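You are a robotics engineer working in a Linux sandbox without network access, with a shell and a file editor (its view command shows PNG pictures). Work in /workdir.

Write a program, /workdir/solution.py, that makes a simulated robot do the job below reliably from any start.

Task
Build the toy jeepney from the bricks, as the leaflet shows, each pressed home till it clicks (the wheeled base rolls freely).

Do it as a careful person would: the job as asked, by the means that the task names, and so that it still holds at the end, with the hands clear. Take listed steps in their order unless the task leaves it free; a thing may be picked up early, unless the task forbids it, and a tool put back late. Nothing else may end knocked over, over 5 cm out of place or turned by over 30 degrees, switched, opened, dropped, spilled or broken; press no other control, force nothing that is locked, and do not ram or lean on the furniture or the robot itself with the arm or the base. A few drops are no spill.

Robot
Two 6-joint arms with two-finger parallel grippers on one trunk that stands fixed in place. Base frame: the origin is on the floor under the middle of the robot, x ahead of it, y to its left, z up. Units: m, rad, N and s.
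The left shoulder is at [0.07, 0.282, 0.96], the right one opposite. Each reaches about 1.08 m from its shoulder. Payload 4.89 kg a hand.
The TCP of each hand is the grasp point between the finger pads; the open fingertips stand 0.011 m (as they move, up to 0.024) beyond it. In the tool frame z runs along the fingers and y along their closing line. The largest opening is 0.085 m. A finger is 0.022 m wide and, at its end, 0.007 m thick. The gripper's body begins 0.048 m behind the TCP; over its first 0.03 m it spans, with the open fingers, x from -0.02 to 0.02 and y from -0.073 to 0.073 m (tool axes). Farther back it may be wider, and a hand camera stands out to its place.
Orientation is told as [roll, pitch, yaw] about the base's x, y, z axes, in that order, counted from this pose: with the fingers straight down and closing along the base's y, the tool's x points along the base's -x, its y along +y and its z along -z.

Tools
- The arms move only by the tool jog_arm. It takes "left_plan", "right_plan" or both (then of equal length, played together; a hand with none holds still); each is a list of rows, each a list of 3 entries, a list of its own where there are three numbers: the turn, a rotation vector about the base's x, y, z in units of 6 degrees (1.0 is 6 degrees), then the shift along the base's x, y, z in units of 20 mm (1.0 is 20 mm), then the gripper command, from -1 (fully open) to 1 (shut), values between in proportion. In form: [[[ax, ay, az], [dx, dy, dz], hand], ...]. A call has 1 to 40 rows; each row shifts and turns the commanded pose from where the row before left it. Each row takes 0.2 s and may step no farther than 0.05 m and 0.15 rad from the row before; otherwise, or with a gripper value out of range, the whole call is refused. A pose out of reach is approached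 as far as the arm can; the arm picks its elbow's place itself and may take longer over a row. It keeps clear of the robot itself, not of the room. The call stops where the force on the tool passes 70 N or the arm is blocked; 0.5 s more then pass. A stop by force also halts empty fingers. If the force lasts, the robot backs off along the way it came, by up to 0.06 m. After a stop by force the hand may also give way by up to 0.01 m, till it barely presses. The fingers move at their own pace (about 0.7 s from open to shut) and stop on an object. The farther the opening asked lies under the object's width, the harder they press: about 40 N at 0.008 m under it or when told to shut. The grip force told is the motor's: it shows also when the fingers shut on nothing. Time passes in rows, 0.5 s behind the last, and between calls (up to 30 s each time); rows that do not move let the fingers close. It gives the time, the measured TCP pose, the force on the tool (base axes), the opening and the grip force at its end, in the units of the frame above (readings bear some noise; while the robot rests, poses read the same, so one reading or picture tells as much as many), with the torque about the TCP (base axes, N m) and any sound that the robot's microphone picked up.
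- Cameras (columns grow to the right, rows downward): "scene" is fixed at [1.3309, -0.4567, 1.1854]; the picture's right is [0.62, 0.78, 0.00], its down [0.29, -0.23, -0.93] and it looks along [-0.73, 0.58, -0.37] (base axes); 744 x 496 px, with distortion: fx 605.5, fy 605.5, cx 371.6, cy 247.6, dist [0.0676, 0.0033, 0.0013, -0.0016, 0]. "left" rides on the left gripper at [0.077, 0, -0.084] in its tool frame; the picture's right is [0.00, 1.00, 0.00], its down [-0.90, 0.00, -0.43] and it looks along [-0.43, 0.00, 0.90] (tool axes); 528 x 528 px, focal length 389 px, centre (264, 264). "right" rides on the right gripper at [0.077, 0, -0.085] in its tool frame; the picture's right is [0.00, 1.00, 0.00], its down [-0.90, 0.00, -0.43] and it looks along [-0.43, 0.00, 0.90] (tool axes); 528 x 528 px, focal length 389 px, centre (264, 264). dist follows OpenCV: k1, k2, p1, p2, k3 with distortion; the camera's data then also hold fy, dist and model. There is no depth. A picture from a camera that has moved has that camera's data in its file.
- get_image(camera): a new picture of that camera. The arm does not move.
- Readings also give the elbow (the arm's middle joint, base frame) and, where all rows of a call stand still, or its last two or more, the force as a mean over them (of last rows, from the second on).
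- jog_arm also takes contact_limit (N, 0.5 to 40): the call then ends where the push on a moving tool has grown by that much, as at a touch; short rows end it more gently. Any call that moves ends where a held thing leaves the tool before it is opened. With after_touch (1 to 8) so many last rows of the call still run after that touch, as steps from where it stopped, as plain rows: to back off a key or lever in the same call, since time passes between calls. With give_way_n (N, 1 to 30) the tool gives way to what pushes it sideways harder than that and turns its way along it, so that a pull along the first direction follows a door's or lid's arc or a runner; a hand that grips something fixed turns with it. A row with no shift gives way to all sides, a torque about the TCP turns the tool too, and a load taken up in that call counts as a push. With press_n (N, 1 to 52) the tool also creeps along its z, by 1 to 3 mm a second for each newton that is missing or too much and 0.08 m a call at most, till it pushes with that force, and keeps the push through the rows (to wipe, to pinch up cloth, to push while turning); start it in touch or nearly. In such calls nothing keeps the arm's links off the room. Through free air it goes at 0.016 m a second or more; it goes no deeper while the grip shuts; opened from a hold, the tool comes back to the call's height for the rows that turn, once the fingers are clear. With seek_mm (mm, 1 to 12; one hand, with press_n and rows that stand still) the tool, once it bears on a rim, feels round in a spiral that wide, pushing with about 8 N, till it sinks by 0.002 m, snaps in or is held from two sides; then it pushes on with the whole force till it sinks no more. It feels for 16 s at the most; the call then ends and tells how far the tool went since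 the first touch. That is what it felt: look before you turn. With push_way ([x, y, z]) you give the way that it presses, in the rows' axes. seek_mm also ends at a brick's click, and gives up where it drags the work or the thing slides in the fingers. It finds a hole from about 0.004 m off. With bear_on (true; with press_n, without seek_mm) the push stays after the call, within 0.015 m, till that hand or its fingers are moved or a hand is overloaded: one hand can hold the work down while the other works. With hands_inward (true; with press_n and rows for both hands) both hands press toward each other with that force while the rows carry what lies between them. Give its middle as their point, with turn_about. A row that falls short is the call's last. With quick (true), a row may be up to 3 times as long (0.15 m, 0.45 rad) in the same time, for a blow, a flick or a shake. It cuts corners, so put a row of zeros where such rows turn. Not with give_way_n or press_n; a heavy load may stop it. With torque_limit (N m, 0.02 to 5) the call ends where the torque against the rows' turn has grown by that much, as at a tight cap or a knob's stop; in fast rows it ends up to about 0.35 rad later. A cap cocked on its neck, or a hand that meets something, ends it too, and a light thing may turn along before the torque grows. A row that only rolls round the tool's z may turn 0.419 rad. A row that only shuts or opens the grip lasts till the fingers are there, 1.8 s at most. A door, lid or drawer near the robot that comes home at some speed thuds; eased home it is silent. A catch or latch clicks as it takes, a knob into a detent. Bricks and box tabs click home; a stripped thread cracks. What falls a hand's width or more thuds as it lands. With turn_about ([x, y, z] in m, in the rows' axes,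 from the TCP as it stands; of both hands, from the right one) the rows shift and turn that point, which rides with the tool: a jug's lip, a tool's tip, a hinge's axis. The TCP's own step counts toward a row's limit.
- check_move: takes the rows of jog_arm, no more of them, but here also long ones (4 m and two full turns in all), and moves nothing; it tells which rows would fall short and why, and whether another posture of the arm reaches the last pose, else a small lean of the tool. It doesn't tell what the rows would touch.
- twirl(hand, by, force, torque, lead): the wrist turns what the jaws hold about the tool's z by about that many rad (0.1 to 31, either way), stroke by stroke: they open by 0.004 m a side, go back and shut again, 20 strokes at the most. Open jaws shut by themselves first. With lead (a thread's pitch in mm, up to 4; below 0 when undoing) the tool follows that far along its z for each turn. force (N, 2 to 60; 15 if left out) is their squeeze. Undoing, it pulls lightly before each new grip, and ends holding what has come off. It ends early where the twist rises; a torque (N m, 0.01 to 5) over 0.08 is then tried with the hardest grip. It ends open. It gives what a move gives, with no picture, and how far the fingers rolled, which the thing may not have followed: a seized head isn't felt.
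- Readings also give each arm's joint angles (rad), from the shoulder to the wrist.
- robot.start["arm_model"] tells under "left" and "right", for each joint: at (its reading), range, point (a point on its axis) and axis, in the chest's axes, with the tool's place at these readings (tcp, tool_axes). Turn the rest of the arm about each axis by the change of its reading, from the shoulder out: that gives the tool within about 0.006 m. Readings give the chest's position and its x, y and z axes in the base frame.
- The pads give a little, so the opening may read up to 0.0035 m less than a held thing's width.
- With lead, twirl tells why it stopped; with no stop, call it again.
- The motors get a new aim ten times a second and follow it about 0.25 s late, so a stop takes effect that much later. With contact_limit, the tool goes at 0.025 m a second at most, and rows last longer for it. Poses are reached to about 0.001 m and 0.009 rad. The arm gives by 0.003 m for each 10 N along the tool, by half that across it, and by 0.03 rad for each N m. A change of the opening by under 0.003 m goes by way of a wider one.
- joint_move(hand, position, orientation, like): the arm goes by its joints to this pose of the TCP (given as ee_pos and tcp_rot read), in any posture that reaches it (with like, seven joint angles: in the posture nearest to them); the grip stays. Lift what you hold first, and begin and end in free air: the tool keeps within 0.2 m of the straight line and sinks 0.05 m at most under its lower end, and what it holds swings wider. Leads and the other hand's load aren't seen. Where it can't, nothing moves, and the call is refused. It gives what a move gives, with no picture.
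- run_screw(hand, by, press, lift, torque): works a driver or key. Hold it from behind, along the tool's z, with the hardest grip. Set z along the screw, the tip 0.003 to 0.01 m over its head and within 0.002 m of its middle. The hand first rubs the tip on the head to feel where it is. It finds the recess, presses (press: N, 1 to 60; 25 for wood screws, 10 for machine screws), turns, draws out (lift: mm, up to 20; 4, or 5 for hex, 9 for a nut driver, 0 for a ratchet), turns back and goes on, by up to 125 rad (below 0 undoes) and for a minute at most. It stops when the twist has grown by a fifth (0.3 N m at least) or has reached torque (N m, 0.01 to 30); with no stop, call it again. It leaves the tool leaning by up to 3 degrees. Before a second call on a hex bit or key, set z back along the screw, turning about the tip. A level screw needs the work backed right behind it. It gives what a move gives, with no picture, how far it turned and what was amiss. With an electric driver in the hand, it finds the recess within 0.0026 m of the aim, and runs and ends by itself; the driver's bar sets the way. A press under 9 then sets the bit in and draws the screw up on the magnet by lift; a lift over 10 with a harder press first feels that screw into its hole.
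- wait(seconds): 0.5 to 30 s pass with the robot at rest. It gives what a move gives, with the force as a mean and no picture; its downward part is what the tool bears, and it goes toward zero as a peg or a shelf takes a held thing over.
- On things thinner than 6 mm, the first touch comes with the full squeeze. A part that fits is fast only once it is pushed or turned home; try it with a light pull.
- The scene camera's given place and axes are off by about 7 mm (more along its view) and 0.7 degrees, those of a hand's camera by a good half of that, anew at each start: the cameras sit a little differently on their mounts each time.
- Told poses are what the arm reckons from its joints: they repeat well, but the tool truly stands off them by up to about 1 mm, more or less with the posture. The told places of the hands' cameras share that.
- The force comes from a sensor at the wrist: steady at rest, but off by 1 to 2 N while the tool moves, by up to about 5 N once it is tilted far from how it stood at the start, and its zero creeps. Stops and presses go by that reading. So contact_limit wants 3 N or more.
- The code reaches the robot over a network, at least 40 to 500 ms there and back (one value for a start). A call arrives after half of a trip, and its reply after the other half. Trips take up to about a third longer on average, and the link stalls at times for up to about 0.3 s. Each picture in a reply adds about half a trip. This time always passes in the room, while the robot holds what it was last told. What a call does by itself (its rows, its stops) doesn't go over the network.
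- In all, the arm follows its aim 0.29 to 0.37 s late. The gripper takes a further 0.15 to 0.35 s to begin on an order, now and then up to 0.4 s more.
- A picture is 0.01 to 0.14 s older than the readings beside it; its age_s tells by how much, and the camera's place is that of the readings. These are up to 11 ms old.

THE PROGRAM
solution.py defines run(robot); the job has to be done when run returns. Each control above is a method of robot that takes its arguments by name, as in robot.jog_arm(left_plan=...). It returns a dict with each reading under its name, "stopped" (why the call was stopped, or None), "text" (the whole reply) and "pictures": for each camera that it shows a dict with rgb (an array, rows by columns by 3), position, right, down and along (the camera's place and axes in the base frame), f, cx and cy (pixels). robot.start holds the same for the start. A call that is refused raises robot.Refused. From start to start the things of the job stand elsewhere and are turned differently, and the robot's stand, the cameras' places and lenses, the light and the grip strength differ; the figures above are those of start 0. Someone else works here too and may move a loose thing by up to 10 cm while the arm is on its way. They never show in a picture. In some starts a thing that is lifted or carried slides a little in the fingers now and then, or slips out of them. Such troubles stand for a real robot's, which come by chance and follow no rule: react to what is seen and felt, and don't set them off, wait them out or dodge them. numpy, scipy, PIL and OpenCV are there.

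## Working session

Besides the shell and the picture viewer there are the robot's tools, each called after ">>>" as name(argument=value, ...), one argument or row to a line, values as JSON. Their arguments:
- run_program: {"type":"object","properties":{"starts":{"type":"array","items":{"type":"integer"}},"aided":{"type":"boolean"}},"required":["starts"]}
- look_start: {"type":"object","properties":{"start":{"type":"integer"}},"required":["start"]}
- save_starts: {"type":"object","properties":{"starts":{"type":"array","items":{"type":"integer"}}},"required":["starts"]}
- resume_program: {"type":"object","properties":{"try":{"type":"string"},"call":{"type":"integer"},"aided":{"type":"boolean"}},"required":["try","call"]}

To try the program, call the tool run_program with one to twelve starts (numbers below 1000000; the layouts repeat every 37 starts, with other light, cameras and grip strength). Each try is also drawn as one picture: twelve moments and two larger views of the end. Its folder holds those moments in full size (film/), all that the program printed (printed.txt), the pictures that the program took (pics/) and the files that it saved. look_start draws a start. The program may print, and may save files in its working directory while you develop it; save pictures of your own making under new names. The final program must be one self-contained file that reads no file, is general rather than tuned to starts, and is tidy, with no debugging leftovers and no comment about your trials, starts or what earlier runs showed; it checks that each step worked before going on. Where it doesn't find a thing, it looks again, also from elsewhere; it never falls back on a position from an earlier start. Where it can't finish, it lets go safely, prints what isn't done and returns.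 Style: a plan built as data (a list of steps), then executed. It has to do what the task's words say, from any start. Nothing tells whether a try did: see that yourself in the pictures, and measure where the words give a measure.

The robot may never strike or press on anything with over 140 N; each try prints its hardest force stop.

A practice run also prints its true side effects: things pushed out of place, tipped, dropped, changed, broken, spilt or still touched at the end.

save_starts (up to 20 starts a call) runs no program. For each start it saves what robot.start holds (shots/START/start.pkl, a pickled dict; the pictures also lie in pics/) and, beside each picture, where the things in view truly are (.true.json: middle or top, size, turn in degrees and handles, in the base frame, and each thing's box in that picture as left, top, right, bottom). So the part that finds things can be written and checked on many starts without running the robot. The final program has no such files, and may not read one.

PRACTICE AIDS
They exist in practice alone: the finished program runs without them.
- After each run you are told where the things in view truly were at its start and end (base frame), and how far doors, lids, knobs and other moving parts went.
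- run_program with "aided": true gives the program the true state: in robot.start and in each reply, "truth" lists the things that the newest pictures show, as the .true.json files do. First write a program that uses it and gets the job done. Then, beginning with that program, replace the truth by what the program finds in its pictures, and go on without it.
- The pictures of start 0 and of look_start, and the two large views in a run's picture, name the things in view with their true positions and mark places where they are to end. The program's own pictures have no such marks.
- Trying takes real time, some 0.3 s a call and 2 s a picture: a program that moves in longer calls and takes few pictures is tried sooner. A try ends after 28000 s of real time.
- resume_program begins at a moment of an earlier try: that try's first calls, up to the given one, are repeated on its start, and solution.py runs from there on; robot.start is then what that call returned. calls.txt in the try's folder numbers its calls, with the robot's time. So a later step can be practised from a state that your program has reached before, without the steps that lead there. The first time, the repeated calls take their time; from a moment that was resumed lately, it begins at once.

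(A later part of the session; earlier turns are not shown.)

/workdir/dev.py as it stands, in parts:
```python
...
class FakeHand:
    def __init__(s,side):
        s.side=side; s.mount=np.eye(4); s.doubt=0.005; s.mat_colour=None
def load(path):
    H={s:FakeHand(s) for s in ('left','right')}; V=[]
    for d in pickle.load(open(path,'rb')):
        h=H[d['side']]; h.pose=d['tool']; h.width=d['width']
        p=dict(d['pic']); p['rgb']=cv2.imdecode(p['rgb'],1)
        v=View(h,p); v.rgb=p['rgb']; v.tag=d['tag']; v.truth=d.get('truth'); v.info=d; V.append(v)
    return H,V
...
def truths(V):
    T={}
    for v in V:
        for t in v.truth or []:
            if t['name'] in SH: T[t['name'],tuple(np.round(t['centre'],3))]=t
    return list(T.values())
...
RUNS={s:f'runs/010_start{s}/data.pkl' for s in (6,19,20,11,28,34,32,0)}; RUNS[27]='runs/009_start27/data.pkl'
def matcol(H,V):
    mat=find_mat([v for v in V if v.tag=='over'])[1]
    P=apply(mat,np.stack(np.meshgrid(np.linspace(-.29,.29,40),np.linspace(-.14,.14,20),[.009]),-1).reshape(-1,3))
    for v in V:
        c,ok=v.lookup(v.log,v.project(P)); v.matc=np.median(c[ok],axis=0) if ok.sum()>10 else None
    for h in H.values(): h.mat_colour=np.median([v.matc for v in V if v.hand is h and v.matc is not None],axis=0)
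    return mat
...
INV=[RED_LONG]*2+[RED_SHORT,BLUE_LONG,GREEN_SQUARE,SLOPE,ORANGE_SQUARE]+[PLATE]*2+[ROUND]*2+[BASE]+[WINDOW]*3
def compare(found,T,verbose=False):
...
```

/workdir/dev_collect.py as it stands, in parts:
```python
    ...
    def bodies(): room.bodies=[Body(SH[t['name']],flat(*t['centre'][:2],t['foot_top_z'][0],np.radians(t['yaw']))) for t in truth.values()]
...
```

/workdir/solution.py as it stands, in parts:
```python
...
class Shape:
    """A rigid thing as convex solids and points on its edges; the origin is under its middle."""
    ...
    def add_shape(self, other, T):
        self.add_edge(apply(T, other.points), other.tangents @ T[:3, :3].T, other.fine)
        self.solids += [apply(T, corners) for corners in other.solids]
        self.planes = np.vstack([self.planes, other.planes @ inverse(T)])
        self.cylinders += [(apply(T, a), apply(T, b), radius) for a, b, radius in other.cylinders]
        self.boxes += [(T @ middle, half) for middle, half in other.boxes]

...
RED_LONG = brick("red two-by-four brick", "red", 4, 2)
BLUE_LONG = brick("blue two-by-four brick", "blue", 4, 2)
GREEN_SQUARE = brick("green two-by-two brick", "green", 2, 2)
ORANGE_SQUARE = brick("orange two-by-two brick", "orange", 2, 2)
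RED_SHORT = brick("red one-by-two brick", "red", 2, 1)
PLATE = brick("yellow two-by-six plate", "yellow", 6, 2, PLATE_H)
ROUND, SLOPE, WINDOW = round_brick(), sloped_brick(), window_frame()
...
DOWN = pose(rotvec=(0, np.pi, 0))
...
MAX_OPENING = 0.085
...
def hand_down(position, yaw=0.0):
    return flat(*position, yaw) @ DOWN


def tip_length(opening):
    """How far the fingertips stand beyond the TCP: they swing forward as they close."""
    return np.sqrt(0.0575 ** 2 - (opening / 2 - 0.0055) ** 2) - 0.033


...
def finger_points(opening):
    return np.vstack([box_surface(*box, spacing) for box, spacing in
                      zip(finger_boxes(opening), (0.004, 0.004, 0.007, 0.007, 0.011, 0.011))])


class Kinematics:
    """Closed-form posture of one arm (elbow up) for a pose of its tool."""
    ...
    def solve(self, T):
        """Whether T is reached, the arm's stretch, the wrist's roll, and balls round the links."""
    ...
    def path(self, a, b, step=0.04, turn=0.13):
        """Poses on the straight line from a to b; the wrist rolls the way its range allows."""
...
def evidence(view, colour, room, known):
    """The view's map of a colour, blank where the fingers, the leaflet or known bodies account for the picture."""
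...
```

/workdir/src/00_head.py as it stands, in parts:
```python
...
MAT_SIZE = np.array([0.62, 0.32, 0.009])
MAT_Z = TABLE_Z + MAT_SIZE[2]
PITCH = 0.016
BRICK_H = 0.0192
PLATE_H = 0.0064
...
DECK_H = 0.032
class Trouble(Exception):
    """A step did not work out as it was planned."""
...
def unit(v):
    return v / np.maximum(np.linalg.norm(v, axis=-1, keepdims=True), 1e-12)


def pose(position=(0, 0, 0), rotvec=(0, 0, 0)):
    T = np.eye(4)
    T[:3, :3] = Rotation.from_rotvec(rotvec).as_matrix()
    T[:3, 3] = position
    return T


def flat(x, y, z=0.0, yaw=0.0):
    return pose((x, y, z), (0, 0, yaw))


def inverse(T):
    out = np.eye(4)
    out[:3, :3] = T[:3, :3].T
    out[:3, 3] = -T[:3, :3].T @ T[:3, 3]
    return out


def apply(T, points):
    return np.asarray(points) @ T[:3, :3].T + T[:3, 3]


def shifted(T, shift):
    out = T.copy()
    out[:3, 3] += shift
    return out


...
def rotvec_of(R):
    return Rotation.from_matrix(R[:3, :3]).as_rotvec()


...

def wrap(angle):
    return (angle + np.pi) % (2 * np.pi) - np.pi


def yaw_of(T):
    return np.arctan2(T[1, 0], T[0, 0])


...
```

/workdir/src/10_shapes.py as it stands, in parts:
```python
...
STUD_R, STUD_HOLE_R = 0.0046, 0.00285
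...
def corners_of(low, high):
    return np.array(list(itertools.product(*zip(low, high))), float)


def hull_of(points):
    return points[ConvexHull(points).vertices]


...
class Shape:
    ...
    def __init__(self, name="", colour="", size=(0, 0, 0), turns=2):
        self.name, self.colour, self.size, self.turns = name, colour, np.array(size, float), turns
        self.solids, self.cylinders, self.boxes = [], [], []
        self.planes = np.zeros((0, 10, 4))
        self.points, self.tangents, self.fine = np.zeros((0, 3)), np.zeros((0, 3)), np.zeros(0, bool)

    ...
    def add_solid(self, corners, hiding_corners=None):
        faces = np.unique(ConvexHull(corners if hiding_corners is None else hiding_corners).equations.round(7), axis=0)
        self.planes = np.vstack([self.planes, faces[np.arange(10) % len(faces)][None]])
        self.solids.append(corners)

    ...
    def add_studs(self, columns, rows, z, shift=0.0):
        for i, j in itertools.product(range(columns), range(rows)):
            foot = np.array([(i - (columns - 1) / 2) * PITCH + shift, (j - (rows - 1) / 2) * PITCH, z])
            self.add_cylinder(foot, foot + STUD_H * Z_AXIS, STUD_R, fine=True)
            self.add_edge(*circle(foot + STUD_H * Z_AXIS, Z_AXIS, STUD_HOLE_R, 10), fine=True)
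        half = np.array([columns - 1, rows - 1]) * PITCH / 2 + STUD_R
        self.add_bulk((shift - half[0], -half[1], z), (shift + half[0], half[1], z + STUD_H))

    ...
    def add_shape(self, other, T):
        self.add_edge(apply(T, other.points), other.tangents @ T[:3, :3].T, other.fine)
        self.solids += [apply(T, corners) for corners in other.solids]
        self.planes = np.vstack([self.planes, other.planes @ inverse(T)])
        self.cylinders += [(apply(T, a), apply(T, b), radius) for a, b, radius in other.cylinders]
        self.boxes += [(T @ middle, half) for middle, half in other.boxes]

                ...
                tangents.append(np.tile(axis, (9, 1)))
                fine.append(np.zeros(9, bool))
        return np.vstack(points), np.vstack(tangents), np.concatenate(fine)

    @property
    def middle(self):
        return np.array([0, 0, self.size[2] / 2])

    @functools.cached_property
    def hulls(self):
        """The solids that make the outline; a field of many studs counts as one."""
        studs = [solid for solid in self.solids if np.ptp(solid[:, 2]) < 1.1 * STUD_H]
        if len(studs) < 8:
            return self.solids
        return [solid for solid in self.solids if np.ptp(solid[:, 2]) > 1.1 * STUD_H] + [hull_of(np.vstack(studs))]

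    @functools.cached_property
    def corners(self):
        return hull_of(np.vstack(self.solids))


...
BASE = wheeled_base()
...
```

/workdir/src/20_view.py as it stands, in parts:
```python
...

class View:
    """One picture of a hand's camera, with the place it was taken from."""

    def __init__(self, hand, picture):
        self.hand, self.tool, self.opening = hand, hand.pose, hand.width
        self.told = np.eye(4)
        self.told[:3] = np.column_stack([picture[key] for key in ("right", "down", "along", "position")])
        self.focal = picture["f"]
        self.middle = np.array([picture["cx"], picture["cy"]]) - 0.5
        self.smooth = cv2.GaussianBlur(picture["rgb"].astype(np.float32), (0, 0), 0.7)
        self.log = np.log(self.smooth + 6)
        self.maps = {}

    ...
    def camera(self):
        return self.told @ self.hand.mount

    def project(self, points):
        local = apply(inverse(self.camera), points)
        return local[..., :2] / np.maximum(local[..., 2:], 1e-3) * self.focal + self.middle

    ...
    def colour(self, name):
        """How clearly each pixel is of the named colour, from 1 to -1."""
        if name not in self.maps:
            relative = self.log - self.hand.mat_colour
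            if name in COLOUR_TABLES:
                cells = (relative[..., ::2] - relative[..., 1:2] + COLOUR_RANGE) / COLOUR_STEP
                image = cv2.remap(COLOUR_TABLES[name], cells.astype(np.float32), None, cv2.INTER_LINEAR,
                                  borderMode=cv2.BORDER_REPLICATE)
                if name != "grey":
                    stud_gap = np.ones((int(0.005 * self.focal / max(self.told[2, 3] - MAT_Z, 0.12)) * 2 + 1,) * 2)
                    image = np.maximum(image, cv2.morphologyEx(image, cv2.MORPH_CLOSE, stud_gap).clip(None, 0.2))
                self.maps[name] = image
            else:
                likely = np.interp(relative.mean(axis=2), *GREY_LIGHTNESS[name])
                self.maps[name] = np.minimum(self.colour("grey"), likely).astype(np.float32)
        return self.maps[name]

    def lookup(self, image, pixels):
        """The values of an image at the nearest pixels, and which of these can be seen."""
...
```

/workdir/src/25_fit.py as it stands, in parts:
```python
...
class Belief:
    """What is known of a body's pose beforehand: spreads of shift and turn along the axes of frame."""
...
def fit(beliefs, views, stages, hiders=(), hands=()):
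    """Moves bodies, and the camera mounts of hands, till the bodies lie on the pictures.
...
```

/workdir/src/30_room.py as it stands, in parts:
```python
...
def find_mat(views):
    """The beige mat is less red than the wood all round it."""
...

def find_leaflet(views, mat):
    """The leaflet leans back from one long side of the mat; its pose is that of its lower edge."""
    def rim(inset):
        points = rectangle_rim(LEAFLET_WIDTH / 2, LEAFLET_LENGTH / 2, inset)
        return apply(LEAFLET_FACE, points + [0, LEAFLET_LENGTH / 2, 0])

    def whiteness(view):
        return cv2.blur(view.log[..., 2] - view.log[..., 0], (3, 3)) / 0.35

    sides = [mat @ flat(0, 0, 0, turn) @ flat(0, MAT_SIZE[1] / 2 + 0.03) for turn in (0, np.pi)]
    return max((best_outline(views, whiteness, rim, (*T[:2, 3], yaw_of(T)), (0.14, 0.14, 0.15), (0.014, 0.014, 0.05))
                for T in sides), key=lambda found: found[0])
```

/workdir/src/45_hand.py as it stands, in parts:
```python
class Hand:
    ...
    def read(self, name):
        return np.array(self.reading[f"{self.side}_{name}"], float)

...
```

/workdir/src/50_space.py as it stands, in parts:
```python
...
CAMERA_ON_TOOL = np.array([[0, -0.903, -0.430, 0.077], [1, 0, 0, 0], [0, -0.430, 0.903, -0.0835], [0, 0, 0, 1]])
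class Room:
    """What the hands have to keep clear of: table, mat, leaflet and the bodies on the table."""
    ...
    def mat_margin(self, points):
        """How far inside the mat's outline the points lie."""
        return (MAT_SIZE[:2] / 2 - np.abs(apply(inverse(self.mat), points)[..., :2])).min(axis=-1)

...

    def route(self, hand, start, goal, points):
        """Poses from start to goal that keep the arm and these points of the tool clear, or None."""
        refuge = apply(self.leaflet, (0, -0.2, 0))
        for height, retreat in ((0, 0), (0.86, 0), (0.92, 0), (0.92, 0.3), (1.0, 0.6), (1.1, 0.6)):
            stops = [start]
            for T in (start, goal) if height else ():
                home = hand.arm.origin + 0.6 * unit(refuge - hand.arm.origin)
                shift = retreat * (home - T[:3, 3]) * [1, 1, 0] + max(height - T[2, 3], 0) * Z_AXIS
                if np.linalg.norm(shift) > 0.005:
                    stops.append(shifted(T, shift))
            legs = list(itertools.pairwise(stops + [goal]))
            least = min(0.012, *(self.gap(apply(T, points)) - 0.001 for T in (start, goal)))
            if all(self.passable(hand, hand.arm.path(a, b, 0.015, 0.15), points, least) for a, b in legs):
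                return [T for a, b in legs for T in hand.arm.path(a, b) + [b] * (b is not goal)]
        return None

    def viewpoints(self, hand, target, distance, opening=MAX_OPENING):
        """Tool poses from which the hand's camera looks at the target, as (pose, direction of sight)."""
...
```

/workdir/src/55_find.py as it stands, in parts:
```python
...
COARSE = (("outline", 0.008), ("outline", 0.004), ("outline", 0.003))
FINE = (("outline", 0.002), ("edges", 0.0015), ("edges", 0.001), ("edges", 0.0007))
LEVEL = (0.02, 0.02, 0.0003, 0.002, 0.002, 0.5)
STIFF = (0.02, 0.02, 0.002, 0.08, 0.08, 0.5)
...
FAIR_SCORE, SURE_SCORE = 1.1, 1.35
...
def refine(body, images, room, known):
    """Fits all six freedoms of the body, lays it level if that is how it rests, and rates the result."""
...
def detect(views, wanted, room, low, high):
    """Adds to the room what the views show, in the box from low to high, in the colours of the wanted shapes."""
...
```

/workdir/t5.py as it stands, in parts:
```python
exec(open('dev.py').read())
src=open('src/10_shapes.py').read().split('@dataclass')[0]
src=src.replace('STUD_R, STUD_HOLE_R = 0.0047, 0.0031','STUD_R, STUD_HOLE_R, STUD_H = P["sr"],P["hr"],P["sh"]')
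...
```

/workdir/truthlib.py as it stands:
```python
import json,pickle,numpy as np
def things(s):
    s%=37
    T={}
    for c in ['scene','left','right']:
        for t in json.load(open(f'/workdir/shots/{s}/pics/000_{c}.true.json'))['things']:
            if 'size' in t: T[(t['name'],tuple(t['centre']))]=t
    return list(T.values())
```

```bash
cd /workdir && python3 - <<'EOF'
s=open('src/10_shapes.py').read()
# explicit hulls
a=s.index('    @functools.cached_property\n    def hulls'); b=s.index('    @functools.cached_property\n    def corners')
s=s[:a]+s[b:]
s=s.replace('np.vstack(self.solids))','np.vstack(self.hulls))').replace('self.solids, self.cylinders','self.hulls, self.cylinders')
s=s.replace('self.solids.append(corners)','self.hulls.append(corners)').replace('self.solids += [apply(T, corners) for corners in other.solids]','self.hulls += [apply(T, corners) for corners in other.hulls]')
s=s.replace('''        half = np.array([columns - 1, rows - 1]) * PITCH / 2 + STUD_R
''','''        if columns * rows > 4:
            self.hulls[-columns * rows:] = [hull_of(np.vstack(self.hulls[-columns * rows:]))]
        half = np.array([columns - 1, rows - 1]) * PITCH / 2 + STUD_R
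''')
open('src/10_shapes.py','w').write(s)
EOF
cat > t12.py <<'EOF'
exec(open('dev.py').read())
for s in [int(a) for a in sys.argv[1:]] or RUNS:
    H,V=load(RUNS[s]); mat=matcol(H,V); T=truths(V); ref=pickle.load(open('cal.pkl','rb'))[s][0]
    lf=find_leaflet([v for v in V if v.tag=='over'],mat)[1]; room=Room(mat,lf)
    W=[v for v in V if v.tag in('over','survey')]; C=[v for v in V if v.tag=='calib']
    c=apply(mat,corners_of((-.47,-.3,0),(.47,.3,0))); box=[*c.min(0)[:2],.726],[*c.max(0)[:2],.76]
    t=time.time(); F=detect(W,[BASE],room,*box); base=max(F,key=lambda b:b.score); print(s,[round(b.score,2) for b in F]); compare([base],[t for t in T if 'base' in t['name']],True)
    def rep(tag):
        print('  ',tag,' | '.join('%s %s'%((D[:3,3]*1000).round(1),np.degrees(rotvec_of(D)).round(2)) for D in (inverse(ref[k])@H[k].mount for k in H)),'%.1fs'%(time.time()-t))
    fit({base:Belief(base.pose,STIFF)},C+W,COARSE+FINE,[],list(H.values())); rep('base')
    for h in H.values(): h.doubt=.002
    room.bodies=[base]; F=detect(W,[x for x in INV if x is not BASE],room,*box)
    refine(base,{v:v.colour('dark') for v in C},room,room.bodies)
    fit({b:Belief(b.pose,LEVEL if abs(b.pose[2,:3]).max()>.9999 else STIFF) for b in room.bodies if b.score>SURE_SCORE},C+W,FINE,room.bodies,list(H.values())); rep('all ')
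EOF
export OMP_NUM_THREADS=1 OPENBLAS_NUM_THREADS=1; python3 t12.py 6 19 20 11 28 > o1.txt & python3 t12.py 34 32 0 27 > o2.txt; wait; cat o1.txt o2.txt
```

```text
6 [np.float64(1.51)]
     wheeled base [0.648, 0.106, 0.747] e [ 0.8 -0.1  0.4] dyaw -0.4 tilt 0/0 score 1.51
   base [-0.4 -1.8  2.2] [-0.1   0.06  0.04] | [-1.1 -3.5  2.7] [-0.47  0.24  0.26] 4.2s
   all  [-0.4 -0.8  0.8] [-0.08  0.07  0.02] | [-1.1 -2.3  1.2] [-0.43  0.23  0.25] 33.7s
19 [np.float64(1.16)]
    BAD wheeled base [0.638, -0.069, 0.747] e [ 2.   4.  -0.1] dyaw -0.1 tilt 0/0 score 1.16
   base [ 0.3 -1.3  1.8] [-0.11 -0.11  0.1 ] | [-0.  -1.   1.4] [ 0.01 -0.04  0.01] 9.2s
   all  [ 0.  -0.6  0.6] [-0.09 -0.06  0.12] | [-0.  -0.2  0.4] [ 0.03 -0.01 -0.04] 41.7s
20 [np.float64(1.33)]
    BAD wheeled base [0.708, 0.047, 0.747] e [ 0.3  4.4 -0.5] dyaw -0.1 tilt 0/0 score 1.33
   base [ 0.2 -0.4  1.7] [ 0.08 -0.06 -0.04] | [-0.3 -0.7 -1.1] [-0.11  0.09  0.06] 9.2s
   all  [ 0.7  0.8 -0.2] [ 0.18 -0.16 -0.04] | [-0.3 -0.8 -0.5] [-0.15  0.03  0.05] 39.7s
11 [np.float64(1.34)]
    BAD wheeled base [0.579, 0.168, 0.747] e [-3.8  4.6  0.1] dyaw -0.1 tilt 0/0 score 1.34
   base [-0.2 -0.9  1.5] [-0.02  0.03  0.02] | [ 0.1 -1.2  0.9] [-0.06 -0.06  0.13] 6.8s
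   all  [-0.2 -0.4  0.5] [-0.02  0.04  0.01] | [ 0.  -0.9  0.9] [-0.06 -0.04  0.09] 33.4s
28 [np.float64(1.58)]
    BAD wheeled base [0.414, 0.277, 0.743] e [ 0.7 -0.4 -2.9] dyaw -0.5 tilt 4/5 score 1.58
   base [-2.3 -1.7 -0.4] [-0.22  0.41  0.3 ] | [-1.1 -1.9  2.7] [-0.22  0.32 -0.38] 2.6s
   all  [-0.8 -0.2 -0.3] [-0.07  0.15 -0.  ] | [-1.1 -1.   0.8] [-0.12  0.15 -0.25] 23.7s
34 [np.float64(1.36)]
    BAD wheeled base [0.779, 0.188, 0.747] e [-1.8 -1.  -0.4] dyaw -0.8 tilt 0/0 score 1.36
   base [-0.3 -0.7  1. ] [-0.03  0.11 -0.12] | [ 0.9 -2.9  0.6] [-0.43 -0.07 -0.12] 4.6s
   all  [-0.2 -0.2  0.4] [-0.01  0.08 -0.11] | [ 0.8 -1.7  0.2] [-0.25 -0.06 -0.01] 35.6s
32 [np.float64(1.25), np.float64(1.15)]
     wheeled base [0.644, 0.132, 0.747] e [-0.4 -0.1 -0.3] dyaw -0.1 tilt 0/0 score 1.25
   base [ 0.2 -1.5  1.3] [-0.2  -0.08  0.04] | [ 0.9 -0.7  0.5] [ 0.03 -0.25  0.04] 9.2s
   all  [ 0.1 -1.   0.7] [-0.2  -0.06  0.04] | [0.6 0.  0.1] [ 0.09 -0.19  0.12] 39.3s
0 [np.float64(1.49)]
    BAD wheeled base [0.624, 0.081, 0.747] e [-2.6 -0.7 -0.3] dyaw -0.2 tilt 0/0 score 1.49
   base [-0.2 -0.8  0.9] [-0.02  0.02  0.01] | [-0.5 -1.6  2. ] [-0.19  0.1  -0.12] 4.0s
   all  [-0.  -0.4  0.2] [-0.02  0.   -0.03] | [-0.7 -0.9  1.4] [-0.16  0.13 -0.11] 34.8s
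27 [np.float64(1.48)]
    BAD wheeled base [0.779, 0.188, 0.747] e [-3.7 -1.1 -0.1] dyaw -0.1 tilt 0/0 score 1.48
   base [-0.1  0.3 -0.1] [ 0.04  0.02 -0.03] | [-0.7  1.  -0.3] [0.21 0.11 0.21] 4.4s
   all  [-0.2  0.2 -0.1] [0.02 0.04 0.  ] | [-0.6  1.1 -0.2] [0.22 0.09 0.18] 32.3s
```

```bash
cd /workdir && cat > t13.py <<'EOF'
exec(open('dev.py').read())
for s in (0,28):
    H,V=load(RUNS[s])
    for k in H:
        D=np.array([np.r_[(inverse(v.tool)@v.told)[:3,3]*1000,np.degrees(rotvec_of(inverse(CAMERA_ON_TOOL)@inverse(v.tool)@v.told)),v.info['pic'].get('age_s',0)] for v in V if v.hand.side==k])
        print(s,k); print(D.T.round(2)[:,:18])
print(V[0].info['pic'].keys())
EOF
python3 t13.py
```

```text
0 left
[[ 76.69  76.52  76.82  77.14  77.1   76.55  76.23  77.05  76.89  77.06  76.46  76.68  77.43  77.04  76.95  76.85  77.29  76.67]
 [ -0.1   -0.02   0.3   -0.48  -0.25   0.08  -0.01   0.22   0.17  -0.12   0.11  -0.75   0.11   0.58   0.32   0.08   0.1    0.16]
 [-83.29 -83.11 -83.31 -83.3  -83.23 -83.72 -83.21 -83.66 -83.25 -83.2  -83.22 -83.5  -83.82 -83.29 -83.85 -83.76 -83.51 -83.5 ]
 [  0.     0.01  -0.05  -0.04  -0.08   0.06  -0.13   0.05  -0.03  -0.01   0.12  -0.06   0.     0.02   0.13   0.03   0.02   0.03]
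 [  0.02   0.03  -0.09   0.04  -0.06   0.08   0.03  -0.01  -0.04   0.07   0.06  -0.01  -0.02  -0.06  -0.1   -0.13   0.01   0.02]
 [  0.05   0.02   0.    -0.    -0.08   0.04  -0.03  -0.05  -0.04   0.03   0.03  -0.05  -0.05  -0.04  -0.02  -0.01  -0.01   0.05]
 [  0.1    0.1    0.11   0.1    0.09   0.1    0.09   0.09   0.1    0.11   0.11   0.11   0.12   0.09   0.08   0.1    0.09   0.09]]
0 right
[[ 77.39  77.36  77.45  76.67  76.89  77.46]
 [ -0.28   0.05  -0.13  -0.63   0.33   0.48]
 [-83.24 -84.15 -83.46 -83.59 -83.26 -83.67]
 [ -0.07  -0.06  -0.06  -0.04  -0.17  -0.01]
 [  0.05   0.09   0.07  -0.06   0.05  -0.05]
 [  0.04   0.     0.14  -0.06   0.02   0.07]
 [  0.1    0.12   0.11   0.09   0.1    0.09]]
28 left
[[ 76.87  76.94  77.22  77.22  77.19  76.94  76.95  76.51  77.24  77.58  77.22  77.06  77.06  77.29  76.93  77.12  76.97  77.34]
 [ -0.4   -0.02  -0.19   0.15   0.38  -0.26  -0.31  -0.26  -0.26  -0.44  -0.63   0.51   0.02  -0.04  -0.12  -0.35  -0.54   0.21]
 [-83.55 -83.45 -83.34 -83.35 -83.35 -83.69 -83.56 -83.34 -82.94 -83.83 -83.8  -83.31 -83.41 -83.6  -83.65 -83.33 -83.09 -83.72]
 [ -0.07  -0.02  -0.15   0.01   0.04  -0.09  -0.21  -0.07  -0.14  -0.06   0.06   0.04  -0.06   0.04   0.11  -0.15  -0.16   0.1 ]
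 [ -0.09  -0.16  -0.12  -0.09  -0.14  -0.04  -0.09   0.06  -0.01  -0.02   0.02  -0.05  -0.02  -0.03  -0.06  -0.04  -0.1   -0.08]
 [ -0.02  -0.02  -0.01  -0.02   0.    -0.    -0.     0.09   0.07  -0.09   0.01   0.11   0.13  -0.02   0.05   0.03  -0.01  -0.03]
 [  0.1    0.12   0.12   0.1    0.1    0.11   0.13   0.11   0.12   0.12   0.1    0.12   0.1    0.12   0.1    0.13   0.1    0.12]]
28 right
[[ 76.38  76.46  76.91  76.46  76.94  77.02]
 [  0.76   0.45   0.57  -0.01  -0.59   0.99]
 [-83.1  -83.42 -83.66 -83.43 -83.28 -83.65]
 [ -0.09  -0.11  -0.09   0.05   0.08  -0.06]
 [ -0.1   -0.09  -0.08  -0.02   0.05  -0.06]
 [  0.05  -0.05   0.02   0.     0.06   0.01]
 [  0.11   0.11   0.13   0.1    0.1    0.11]]
dict_keys(['position', 'right', 'down', 'along', 'f', 'cx', 'cy', 'age_s', 'rgb'])
```

```bash
cd /workdir && cat > src/45_hand.py <<'EOF'
class Hand:
    """One arm with its gripper and camera; keeps track of the pose it was last told."""

    def __init__(self, robot, side):
        self.robot, self.side = robot, side
        self.arm = Kinematics(robot.start, side)
        self.reading = robot.start
        self.aim = self.pose
        self.opening = MAX_OPENING
        self.told_mount = inverse(self.pose) @ camera_pose(robot.start["pictures"][side])
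        self.mount = np.eye(4)
        self.doubt = 0.005
        self.mat_colour = None
        self.clicks = 0

    def read(self, name):
        return np.array(self.reading[f"{self.side}_{name}"], float)

    @property
    def pose(self):
        T = pose(self.read("ee_pos"))
        T[:3, :3] = Rotation.from_euler("xyz", self.read("tcp_rot")).as_matrix()
        return T @ DOWN

    @property
    def width(self):
        return float(self.read("gripper_width"))

    @property
    def force(self):
        has_mean = f"{self.side}_mean force" in self.reading
        return self.read("mean force" if has_mean else "ft_force")

    def follow(self, poses, opening=None, **options):
        """Takes the tool through the poses, one a row; returns why it stopped short, or None."""
        if opening is not None:
            self.opening = float(np.clip(opening, 0, MAX_OPENING))
        grip = 1 - 2 * self.opening / MAX_OPENING
        for first in range(0, len(poses), 40):
            chain = [self.aim] + list(poses[first:first + 40])
            rows = [[(rotvec_of(b @ inverse(a)) / np.radians(6)).tolist(),
                     ((b[:3, 3] - a[:3, 3]) / 0.02).tolist(), grip] for a, b in itertools.pairwise(chain)]
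            self.reading = self.robot.jog_arm(**{f"{self.side}_plan": rows}, **options)
            self.clicks += any("click" in line for line in self.reading["text"].splitlines()
                               if line.startswith("heard"))
            self.aim = chain[-1]
            if self.reading["stopped"]:
                self.aim = self.pose
                return self.reading["stopped"]
        shift, turn = separation(self.aim, self.pose)
        if shift > 0.0015 or turn > 0.015 or "press_n" in options:
            self.aim = self.pose
        return None

    def line(self, T, step=0.04, **options):
        return self.follow(self.arm.path(self.aim, T, step) + [T], **options)

    def rest(self, rows=1, **options):
        return self.follow([self.aim] * rows, **options)

    def picture(self):
        return View(self, self.robot.get_image(camera=self.side)["pictures"][self.side])


EOF
python3 - <<'EOF'
s=open('src/20_view.py').read()
s=s.replace('''class View:''','''def camera_pose(picture):
    return np.vstack([np.column_stack([picture[key] for key in ("right", "down", "along", "position")]), [0, 0, 0, 1]])


class View:''')
a=s.index('        self.hand, self.tool'); b=s.index('        self.focal =')
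s=s[:a]+'''        self.hand, self.opening, self.told = hand, hand.width, camera_pose(picture)
        self.tool = self.told @ inverse(hand.told_mount)
'''+s[b:]
s=s.replace('''        """How clearly each pixel is of the named colour, from 1 to -1."""
        if name not in self.maps:''','''        """How clearly each pixel is of the named colour, or of one of several, from 1 to -1."""
        if " " in name:
            return np.max([self.colour(one) for one in name.split()], axis=0)
        if name not in self.maps:''')
open('src/20_view.py','w').write(s)
s=open('src/00_head.py').read()
s=s.replace('''def wrap(''','''def separation(a, b):
    """The distance and the angle between two poses."""
    return np.linalg.norm(a[:3, 3] - b[:3, 3]), np.linalg.norm(rotvec_of(a @ inverse(b)))


def wrap(''')
open('src/00_head.py','w').write(s)
s=open('dev.py').read()
s=s.replace("s.mat_colour=None","s.mat_colour=None; s.told_mount=CAMERA_ON_TOOL")
open('dev.py','w').write(s)
s=open('src/30_room.py').read()
s=s.replace('''def find_leaflet(''','''def colour_of_mat(views, mat):
    grid = np.stack(np.meshgrid(np.linspace(-0.29, 0.29, 40), np.linspace(-0.14, 0.14, 20), [MAT_SIZE[2]]), -1)
    samples = [view.lookup(view.log, view.project(apply(mat, grid))) for view in views]
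    return np.median(np.vstack([colours[seen] for colours, seen in samples]), axis=0)


def find_leaflet(''')
open('src/30_room.py','w').write(s)
EOF
cat > src/60_plan.py <<'EOF'
# ---------------------------------------------------------------- the leaflet's plan

@dataclass(frozen=True)
class Grip:
    """How a part is held while it is pressed on, in the part's own axes."""
    heading: float
    width: float
    tip_height: float
    aside: float = 0.0

    def tools(self):
        """The tool's pose on the part, with the camera on the one side and on the other."""
        position = (0, self.aside, self.tip_height + tip_length(self.width))
        return [hand_down(position, self.heading + flip) for flip in (0, np.pi)]


def by_ends(shape, tip_height=0.007, aside=0.0):
    return Grip(np.pi / 2, shape.size[0], tip_height, aside)


def by_sides(shape, tip_height=0.007):
    return Grip(0.0, shape.size[1], tip_height)


BY_STUDS = Grip(0.0, PITCH + 2 * STUD_R, PLATE_H + 0.0003)


@dataclass(frozen=True)
class Step:
    """One part: the studs it covers, its height over the deck, its grips, and the way away from its neighbour."""
    shape: Shape
    columns: tuple
    rows: tuple
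    level: float
    grips: tuple
    away: tuple = (0, 0)

    @property
    def slot(self):
        crosswise = np.ptp(self.rows) > np.ptp(self.columns)
        return flat((np.mean(self.columns) - 3.5) * PITCH, (np.mean(self.rows) - 1.5) * PITCH,
                    DECK_H + self.level, crosswise * np.pi / 2)


# Columns run from the rear (0) to the front (7), rows from the right (0) to the left (3).
ROOF = 3 * BRICK_H + PLATE_H
PLAN = [
    Step(RED_LONG, (0, 3), (0, 1), 0, (by_ends(RED_LONG), by_sides(RED_LONG))),
    Step(RED_LONG, (0, 3), (2, 3), 0, (by_ends(RED_LONG),), away=(0, 1)),
    Step(BLUE_LONG, (4, 5), (0, 3), 0, (by_ends(BLUE_LONG),), away=(1, 0)),
    Step(GREEN_SQUARE, (6, 7), (1, 2), 0, (by_sides(GREEN_SQUARE),), away=(1, 0)),
    Step(ROUND, (7, 7), (0, 0), 0, (by_ends(ROUND, aside=-0.005),), away=(0, -1)),
    Step(ROUND, (7, 7), (3, 3), 0, (by_ends(ROUND, aside=0.005),), away=(0, 1)),
    Step(SLOPE, (6, 7), (1, 2), BRICK_H, (by_sides(SLOPE),)),
    Step(WINDOW, (0, 3), (0, 0), BRICK_H, (by_ends(WINDOW, 0.014),)),
    Step(WINDOW, (0, 3), (3, 3), BRICK_H, (by_ends(WINDOW, 0.014),)),
    Step(WINDOW, (5, 5), (0, 3), BRICK_H, (by_ends(WINDOW, 0.014),), away=(-1, 0)),
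    Step(PLATE, (0, 5), (0, 1), 3 * BRICK_H, (BY_STUDS,)),
    Step(PLATE, (0, 5), (2, 3), 3 * BRICK_H, (BY_STUDS,), away=(0, 1)),
    Step(ORANGE_SQUARE, (1, 2), (1, 2), ROOF, (by_sides(ORANGE_SQUARE), by_ends(ORANGE_SQUARE))),
    Step(RED_SHORT, (5, 5), (1, 2), ROOF, (by_ends(RED_SHORT),)),
]


def car_shape(steps):
    """The base with the parts of these steps on it."""
    members = [(BASE, np.eye(4))] + [(step.shape, step.slot) for step in steps]
    height = max(T[2, 3] + shape.size[2] for shape, T in members)
    car = Shape("jeepney", " ".join(dict.fromkeys(shape.colour for shape, _ in members)), (*BASE.size[:2], height), 1)
    for shape, T in members:
        car.add_shape(shape, T)
    return car


EOF
cat > src/70_scout.py <<'EOF'
# ---------------------------------------------------------------- looking round

OVERVIEW = {"left": (((0.45, 0.25, 1.10), 0.0), ((0.65, 0.10, 1.10), 0.87)),
            "right": (((0.50, -0.05, 1.10), 0.52), ((0.78, -0.12, 1.08), 0.35))}
PARKED = {"left": hand_down((0.40, 0.45, 1.12)), "right": hand_down((0.40, -0.45, 1.12))}


class Scout:
    """Moves the hands through free air, takes pictures and keeps the room up to date."""

    def __init__(self, robot):
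        self.hands = [Hand(robot, side) for side in PARKED]
        self.room = self.car = None

    def nearest_hand(self, point):
        return min(self.hands, key=lambda hand: np.linalg.norm(point[:2] - hand.arm.origin[:2]))

    def park(self, hand):
        if separation(hand.aim, PARKED[hand.side])[0] > 0.02:
            self.travel(hand, PARKED[hand.side])

    def travel(self, hand, goal, opening=None, load=np.zeros((0, 3))):
        """Takes the tool to the goal round everything known, with the other hand out of the way."""
        if goal is not PARKED[hand.side]:
            for other in self.hands:
                if other is not hand:
                    self.park(other)
        points = np.vstack([finger_points(hand.width), finger_points(opening or hand.width), load])
        poses = self.room.route(hand, hand.aim, goal, points, 0.025 if len(load) else 0.04)
        if poses is None:
            raise Trouble("there is no free way for the arm")
        stopped = hand.follow(poses + [goal], opening)
        if stopped or separation(hand.pose, goal)[0] > 0.006:
            raise Trouble(f"the arm did not arrive ({stopped})")

    def look(self, hand, target, distance, count, earlier=()):
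        """Pictures of the target from steep directions that differ from each other and from earlier views."""
        options, views = list(self.room.viewpoints(hand, target, distance)), []

        def merit(option):
            T, sight = option
            novelty = min([np.linalg.norm(sight - unit(target - view.camera[:3, 3])) for view in [*earlier, *views]]
                          + [0.6])
            return 2 * novelty - sight[2] - 0.1 * abs(hand.arm.solve(T)[2] - hand.arm.solve(hand.aim)[2])

        while options and len(views) < count:
            options.sort(key=merit)
            T = options.pop()[0]
            if self.room.route(hand, hand.aim, T, finger_points(MAX_OPENING)) is not None:
                self.travel(hand, T, MAX_OPENING)
                views.append(hand.picture())
        return views

    def find_room(self):
        """Finds the mat and the leaflet from high above."""
        views = []
        for hand in self.hands:
            hand.line(hand_down((*hand.aim[:2, 3], 1.11)))
        for hand in reversed(self.hands):
            for other in self.hands:
                if other is not hand:
                    other.line(PARKED[other.side])
            for position, yaw in OVERVIEW[hand.side]:
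                hand.line(hand_down(position, yaw))
                views.append(hand.picture())
        mat = find_mat(views)[1]
        self.room = Room(mat, find_leaflet(views, mat)[1])
        for hand in self.hands:
            hand.mat_colour = colour_of_mat([view for view in views if view.hand is hand], mat)
        return views

    def sweep(self, places, distance, earlier=()):
        """Two pictures of each of these places, given in the mat's axes."""
        targets = [apply(self.room.mat, (x, y, 0.01)) for x, y in places]
        return [view for hand in self.hands for target in targets if self.nearest_hand(target) is hand
                for view in self.look(hand, target, distance, 2, earlier)]

    def search(self, views, shapes):
        corners = apply(self.room.mat, corners_of((-0.47, -0.3, 0.006), (0.47, 0.3, 0.04)))
        return detect(views, shapes, self.room, corners.min(axis=0), corners.max(axis=0))

    def survey(self):
        """Finds the base, sets the cameras right on it, and then finds the other parts."""
        views = self.find_room()
        views += self.sweep([(x, 0) for x in (-0.3, -0.1, 0.1, 0.3)], 0.38)
        room = self.room
        base = max(self.search(views, [BASE]), key=lambda body: body.score)
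        room.bodies = [base]
        close = [view for hand in reversed(self.hands) for view in self.look(hand, base.middle, 0.19, 4)]
        on_mat = room.mat_margin(apply(base.pose, BASE.corners)).min() > 0.005
        if on_mat:
            base.pose = flat(*base.pose[:2, 3], MAT_Z, yaw_of(base.pose))
        fit({base: Belief(base.pose, LEVEL if on_mat else STIFF)}, close + views, COARSE + 2 * FINE, (), self.hands)
        for hand in self.hands:
            hand.doubt = 0.002
        self.search(views, [step.shape for step in PLAN])
        fit({body: Belief(body.pose, LEVEL if np.abs(body.pose[2, :3]).max() > 0.9999 else STIFF)
             for body in room.bodies if body.score > SURE_SCORE or body is base},
            close + views, FINE, room.bodies, self.hands)
        self.car = base


EOF
python3 - <<'EOF'
s=open('src/50_space.py').read()
s=s.replace('def route(self, hand, start, goal, points):','def route(self, hand, start, goal, points, step=0.04):').replace('hand.arm.path(a, b) + [b]','hand.arm.path(a, b, step) + [b]')
s=s.replace('((0, 0), (0.86, 0), (0.92, 0),','((0, 0), (0.80, 0), (0.83, 0), (0.86, 0), (0.89, 0), (0.92, 0),')
open('src/50_space.py','w').write(s)
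EOF
cat > dev_hooks.py <<'EOF'
import pickle
np.set_printoptions(suppress=True,precision=2,linewidth=200)
SHOTS=[]; TAG=['']; TRUTH={}
def _picture(self):
    r=self.robot.get_image(camera=self.side); p=dict(r['pictures'][self.side]); v=View(self,p)
    p['rgb']=cv2.imencode('.png',p['rgb'])[1]; v.number=len(SHOTS)
    SHOTS.append(dict(tag=TAG[0],side=self.side,pic=p,tool=self.pose,width=self.width,truth=r.get('truth'),mount=self.mount,mat_colour=self.mat_colour,told_mount=self.told_mount))
    v.truth=r.get('truth')
    return v
Hand.picture=_picture
def dump(): pickle.dump(SHOTS,open('data.pkl','wb'))
def mm(T): return np.r_[T[:3,3]*1000,np.degrees(rotvec_of(T))]
def said(h): return [l[:230] for l in h.reading['text'].split('\n') if l and not l.startswith(('left_','right_','chest','t:','left joints','right joints'))]
EOF
cat > dev_e1.py <<'EOF'
def run(robot):
    try: go(robot)
    finally: dump()
def go(robot):
    S=Scout(robot); S.survey(); room=S.room; car=S.car
    for h in S.hands: print(h.side,mm(h.mount))
    print(len(room.bodies))
    def in_hand(view,held,G):
        held.pose=view.tool@G
        fit({held:Belief(held.pose,(.002,.001,.002,.02,.05,.02),view.tool)},[view],FINE,[car])
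        return inverse(view.tool)@held.pose
    def measure(h,held,G,step,tag):
        TAG[0]=tag; v=h.picture(); G=in_hand(v,held,G)
        fit({car:Belief(car.pose,(.003,.003,.0015,.01,.01,.05))},[v],FINE[1:],[held])
        print('  ',tag,v.number,'rel',mm(inverse(car.pose@step.slot)@held.pose),'car',mm(car.pose),'cam-vs-reading',mm(inverse(h.pose)@v.tool)[:3])
        return G
    for k,step in enumerate(PLAN[:1]):
        car.shape=car_shape(PLAN[:k])
        b=min((b for b in room.bodies if b.shape is step.shape),key=lambda b:np.linalg.norm(b.middle-car.middle))
        h=S.nearest_hand(car.middle); V=S.look(h,b.middle,.17,2)
        refine(b,{v:evidence(v,b.shape.colour,room,[o for o in room.bodies if o is not b]) for v in V},room,room.bodies)
        g=step.grips[0]
        sym=[flat(0,0,0,2*np.pi*i/b.shape.turns) for i in range(b.shape.turns)]
        Gt,Y=min(((Gt,Y) for Gt in g.tools() for Y in sym),key=lambda o:abs(h.arm.solve(b.pose@o[1]@o[0])[2])+abs(h.arm.solve(car.pose@step.slot@o[0])[2]))
        b.pose=b.pose@Y; T=b.pose@Gt
        S.travel(h,shifted(T,[0,0,.03]),g.width+.01); print(h.line(T,contact_limit=6)); h.rest(opening=0); print('grip',h.width,h.read('finger_force'))
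        room.bodies.remove(b); G=inverse(h.pose)@b.pose; print('G expected',mm(inverse(Gt)),'by reading',mm(G))
        h.line(shifted(h.aim,[0,0,.03])); TAG[0]='lifted'; G=in_hand(h.picture(),b,G); print('G seen',mm(G))
        def goal(dx=0,dy=0,dz=0,yaw=0): return car.pose@step.slot@flat(dx/1000,dy/1000,dz/1000,np.radians(yaw))@inverse(G)
        S.travel(h,goal(dz=25),load=apply(G,b.shape.points)); G=measure(h,b,G,step,'hover'); print('G seen',mm(G))
        for o in [(0,0,0),(1,0,0),(2,0,0),(3,0,0),(0,1,0),(0,2,0),(0,3,0),(0,0,3),(-1.5,-1.5,0)]:
            print('offset',o)
            h.line(goal(o[0],o[1],7,o[2])); G=measure(h,b,G,step,'low')
            r=h.line(goal(o[0],o[1],-1,o[2]),step=.001,contact_limit=4); h.rest(2); print('   F',h.force,r); G=measure(h,b,G,step,'touch')
            h.rest(6,press_n=13,bear_on=True); print('   F',h.force,said(h)); G=measure(h,b,G,step,'13N')
            if h.clicks: break
            h.line(shifted(h.aim,[0,0,.008]))
        print('G seen',mm(G))
        if not h.clicks:
            h.line(goal(1.5,1,7)); h.line(goal(1.5,1,-1),step=.001,contact_limit=4); G=measure(h,b,G,step,'touch')
            h.rest(12,press_n=40); print('   F',h.force,said(h)); G=measure(h,b,G,step,'40N')
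        h.rest(opening=g.width+.008); h.line(shifted(h.aim,[0,0,.05]))
EOF
cat src/*.py dev_hooks.py dev_e1.py > solution.py; python3 -c "import solution"; grep -h "heard" -r runs/00[3-7]*/printed.txt | head -3
```

```text
step t 24.6 [0.5992, 0.0554, 0.7884] [0.0, -0.002, -0.328] F [-5.4, 2.4, 19.2] T [-0.03, 0.07, 0.05] w 0.0635 40.0 ['heard: click']
```

>>> run_program(
  starts=[0],
  aided=true,
)

```text
start 0: the program ran to its end; ended at 225 s after 136 calls; force stops 0; side effects: none; picture: runs/012_start0/film.png
truly, at the start (base frame, m): dark grey wheeled base middle [0.624, 0.081, 0.747], turned 71.0 degrees; red two-by-four brick middle [0.731, 0.01, 0.741], turned 92.0 degrees; red two-by-four brick middle [0.878, 0.062, 0.741], turned -94.0 degrees; blue two-by-four brick middle [0.699, 0.265, 0.741], turned -92.0 degrees; green two-by-two brick middle [0.519, 0.217, 0.741], turned -17.0 degrees; yellow round brick middle [0.749, 0.234, 0.741], turned -106.0 degrees; yellow round brick middle [1.042, 0.145, 0.732], turned 131.0 degrees; green two-by-two sloped brick middle [0.322, 0.073, 0.732], turned 105.0 degrees; white one-by-four window frame middle [0.913, 0.185, 0.75], turned 175.0 degrees; white one-by-four window frame middle [0.397, 0.0, 0.75], turned 13.0 degrees; white one-by-four window frame middle [0.423, 0.296, 0.75], turned -179.0 degrees; yellow two-by-six building plate middle [0.489, 0.064, 0.734], turned -5.0 degrees; yellow two-by-six building plate middle [0.738, 0.16, 0.734], turned 106.0 degrees; orange two-by-two brick middle [0.583, 0.227, 0.741], turned 90.0 degrees; red one-by-two brick middle [0.447, 0.258, 0.741], turned 108.0 degrees; jeepney leaflet middle [0.664, 0.431, 0.853], turned 2.0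 degrees
truly, at the end (base frame, m): dark grey wheeled base middle [0.622, 0.083, 0.747], turned 72.0 degrees; red two-by-four brick middle [0.627, 0.048, 0.773], turned 72.0 degrees; red two-by-four brick middle [0.878, 0.062, 0.741], turned -94.0 degrees; blue two-by-four brick middle [0.699, 0.265, 0.741], turned -92.0 degrees; green two-by-two brick middle [0.519, 0.217, 0.741], turned -17.0 degrees; yellow round brick middle [0.749, 0.234, 0.741], turned -106.0 degrees; yellow round brick middle [1.042, 0.145, 0.732], turned 131.0 degrees; green two-by-two sloped brick middle [0.322, 0.073, 0.732], turned 105.0 degrees; white one-by-four window frame middle [0.913, 0.185, 0.75], turned 175.0 degrees; white one-by-four window frame middle [0.397, 0.0, 0.75], turned 13.0 degrees; white one-by-four window frame middle [0.423, 0.296, 0.75], turned -179.0 degrees; yellow two-by-six building plate middle [0.489, 0.064, 0.734], turned -5.0 degrees; yellow two-by-six building plate middle [0.738, 0.16, 0.734], turned 106.0 degrees; orange two-by-two brick middle [0.583, 0.227, 0.741], turned 90.0 degrees; red one-by-two brick middle [0.447, 0.258, 0.741], turned 108.0 degrees; toy wheel middle [0.645, 0.024, 0.743], turned to -20.0 degrees (shut 0.0, open 360.0)
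truly, parts that move: toy wheel turns from 0 (shut) to 360 (open) degrees: -0 at the start, -20 to -0 on the way, -20 at the end
3.88  84.33 729.84   0.55  -0.06  69.83] cam-vs-reading [-0.38  0.18 -0.03]
   F [-1.54  0.53 10.85] []
   13N 41 rel [ 0.26  1.21  2.86 -0.18 -0.1   0.33] car [623.91  84.38 729.77   0.53  -0.07  69.68] cam-vs-reading [-0.45  0.31 -0.01]
offset (0, 3, 0)
   low 42 rel [0.1  2.08 6.71 0.11 0.03 0.35] car [623.65  84.69 730.53   0.48  -0.28  69.64] cam-vs-reading [ 0.01  0.09 -0.11]
   F [0.1  0.13 1.36] stopped in row 9 (left hand): the force on the tool changed by as much as was asked; the commanded pose now lies on the row's line, as far along as the tool got
   touch 43 rel [-0.31  2.53  1.39  0.09 -0.05  0.18] car [623.21  84.39 731.14   0.45  -0.21  69.82] cam-vs-reading [-0.13  0.33 -0.13]
   F [-2.57  1.05 11.1 ] []
   13N 44 rel [-0.4   2.31  1.15  0.03 -0.02  0.02] car [622.97  84.5  731.39   0.52  -0.19  69.98] cam-vs-reading [-0.16  0.16 -0.1 ]
offset (0, 0, 3)
   low 45 rel [0.43 0.12 6.97 0.2  0.07 2.13] car [623.06  84.78 731.62   0.36  -0.27  70.96] cam-vs-reading [-0.03  0.37 -0.06]
   F [-0.43 -0.03  1.19] stopped in row 9 (left hand): the force on the tool changed by as much as was asked; the commanded pose now lies on the row's line, as far along as the tool got
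   touch 46 rel [0.89 0.07 1.13 0.25 0.18 2.27] car [622.75  84.94 731.56   0.46  -0.43  71.4 ] cam-vs-reading [-0.24  0.15 -0.03]
   F [-3.19  0.81 10.93] []
   13N 47 rel [ 0.63 -0.17  0.97  0.25  0.45  1.76] car [622.31  84.84 731.81   0.6   -0.68  71.9 ] cam-vs-reading [-0.13  0.31  0.14]
offset (-1.5, -1.5, 0)
   low 48 rel [-1.24 -1.33  6.74  0.03  0.21  0.06] car [622.69  84.5  732.41   0.7   -0.79  71.97] cam-vs-reading [-0.21  0.27 -0.02]
   F [0.02 0.4  1.14] stopped in row 9 (left hand): the force on the tool changed by as much as was asked; the commanded pose now lies on the row's line, as far along as the tool got
   touch 49 rel [-0.39 -0.7   1.35  0.01  0.5  -0.28] car [623.14  83.95 731.65   0.94  -0.97  72.33] cam-vs-reading [-0.29  0.01  0.38]
   F [-3.    1.32 10.36] []
   13N 50 rel [-0.09 -0.48  2.38 -0.17  0.58 -0.26] car [623.22  83.12 730.92   1.04  -0.86  72.29] cam-vs-reading [-0.13  0.52 -0.3 ]
G seen [  0.1    0.05  25.59 127.02 126.59  -0.38]
   touch 51 rel [ 1.26  1.37  3.35  0.34  0.42 -0.12] car [623.62  83.53 729.85   1.03  -1.01  72.13] cam-vs-reading [-0.3   0.37 -0.01]
   F [-8.2   2.9  31.14] ['heard: click']
   40N 52 rel [ 0.57  1.    0.22 -0.48  0.7   0.21] car [623.71  83.6  729.54   1.06  -0.9   71.89] cam-vs-reading [-0.15  0.5   0.02]
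```

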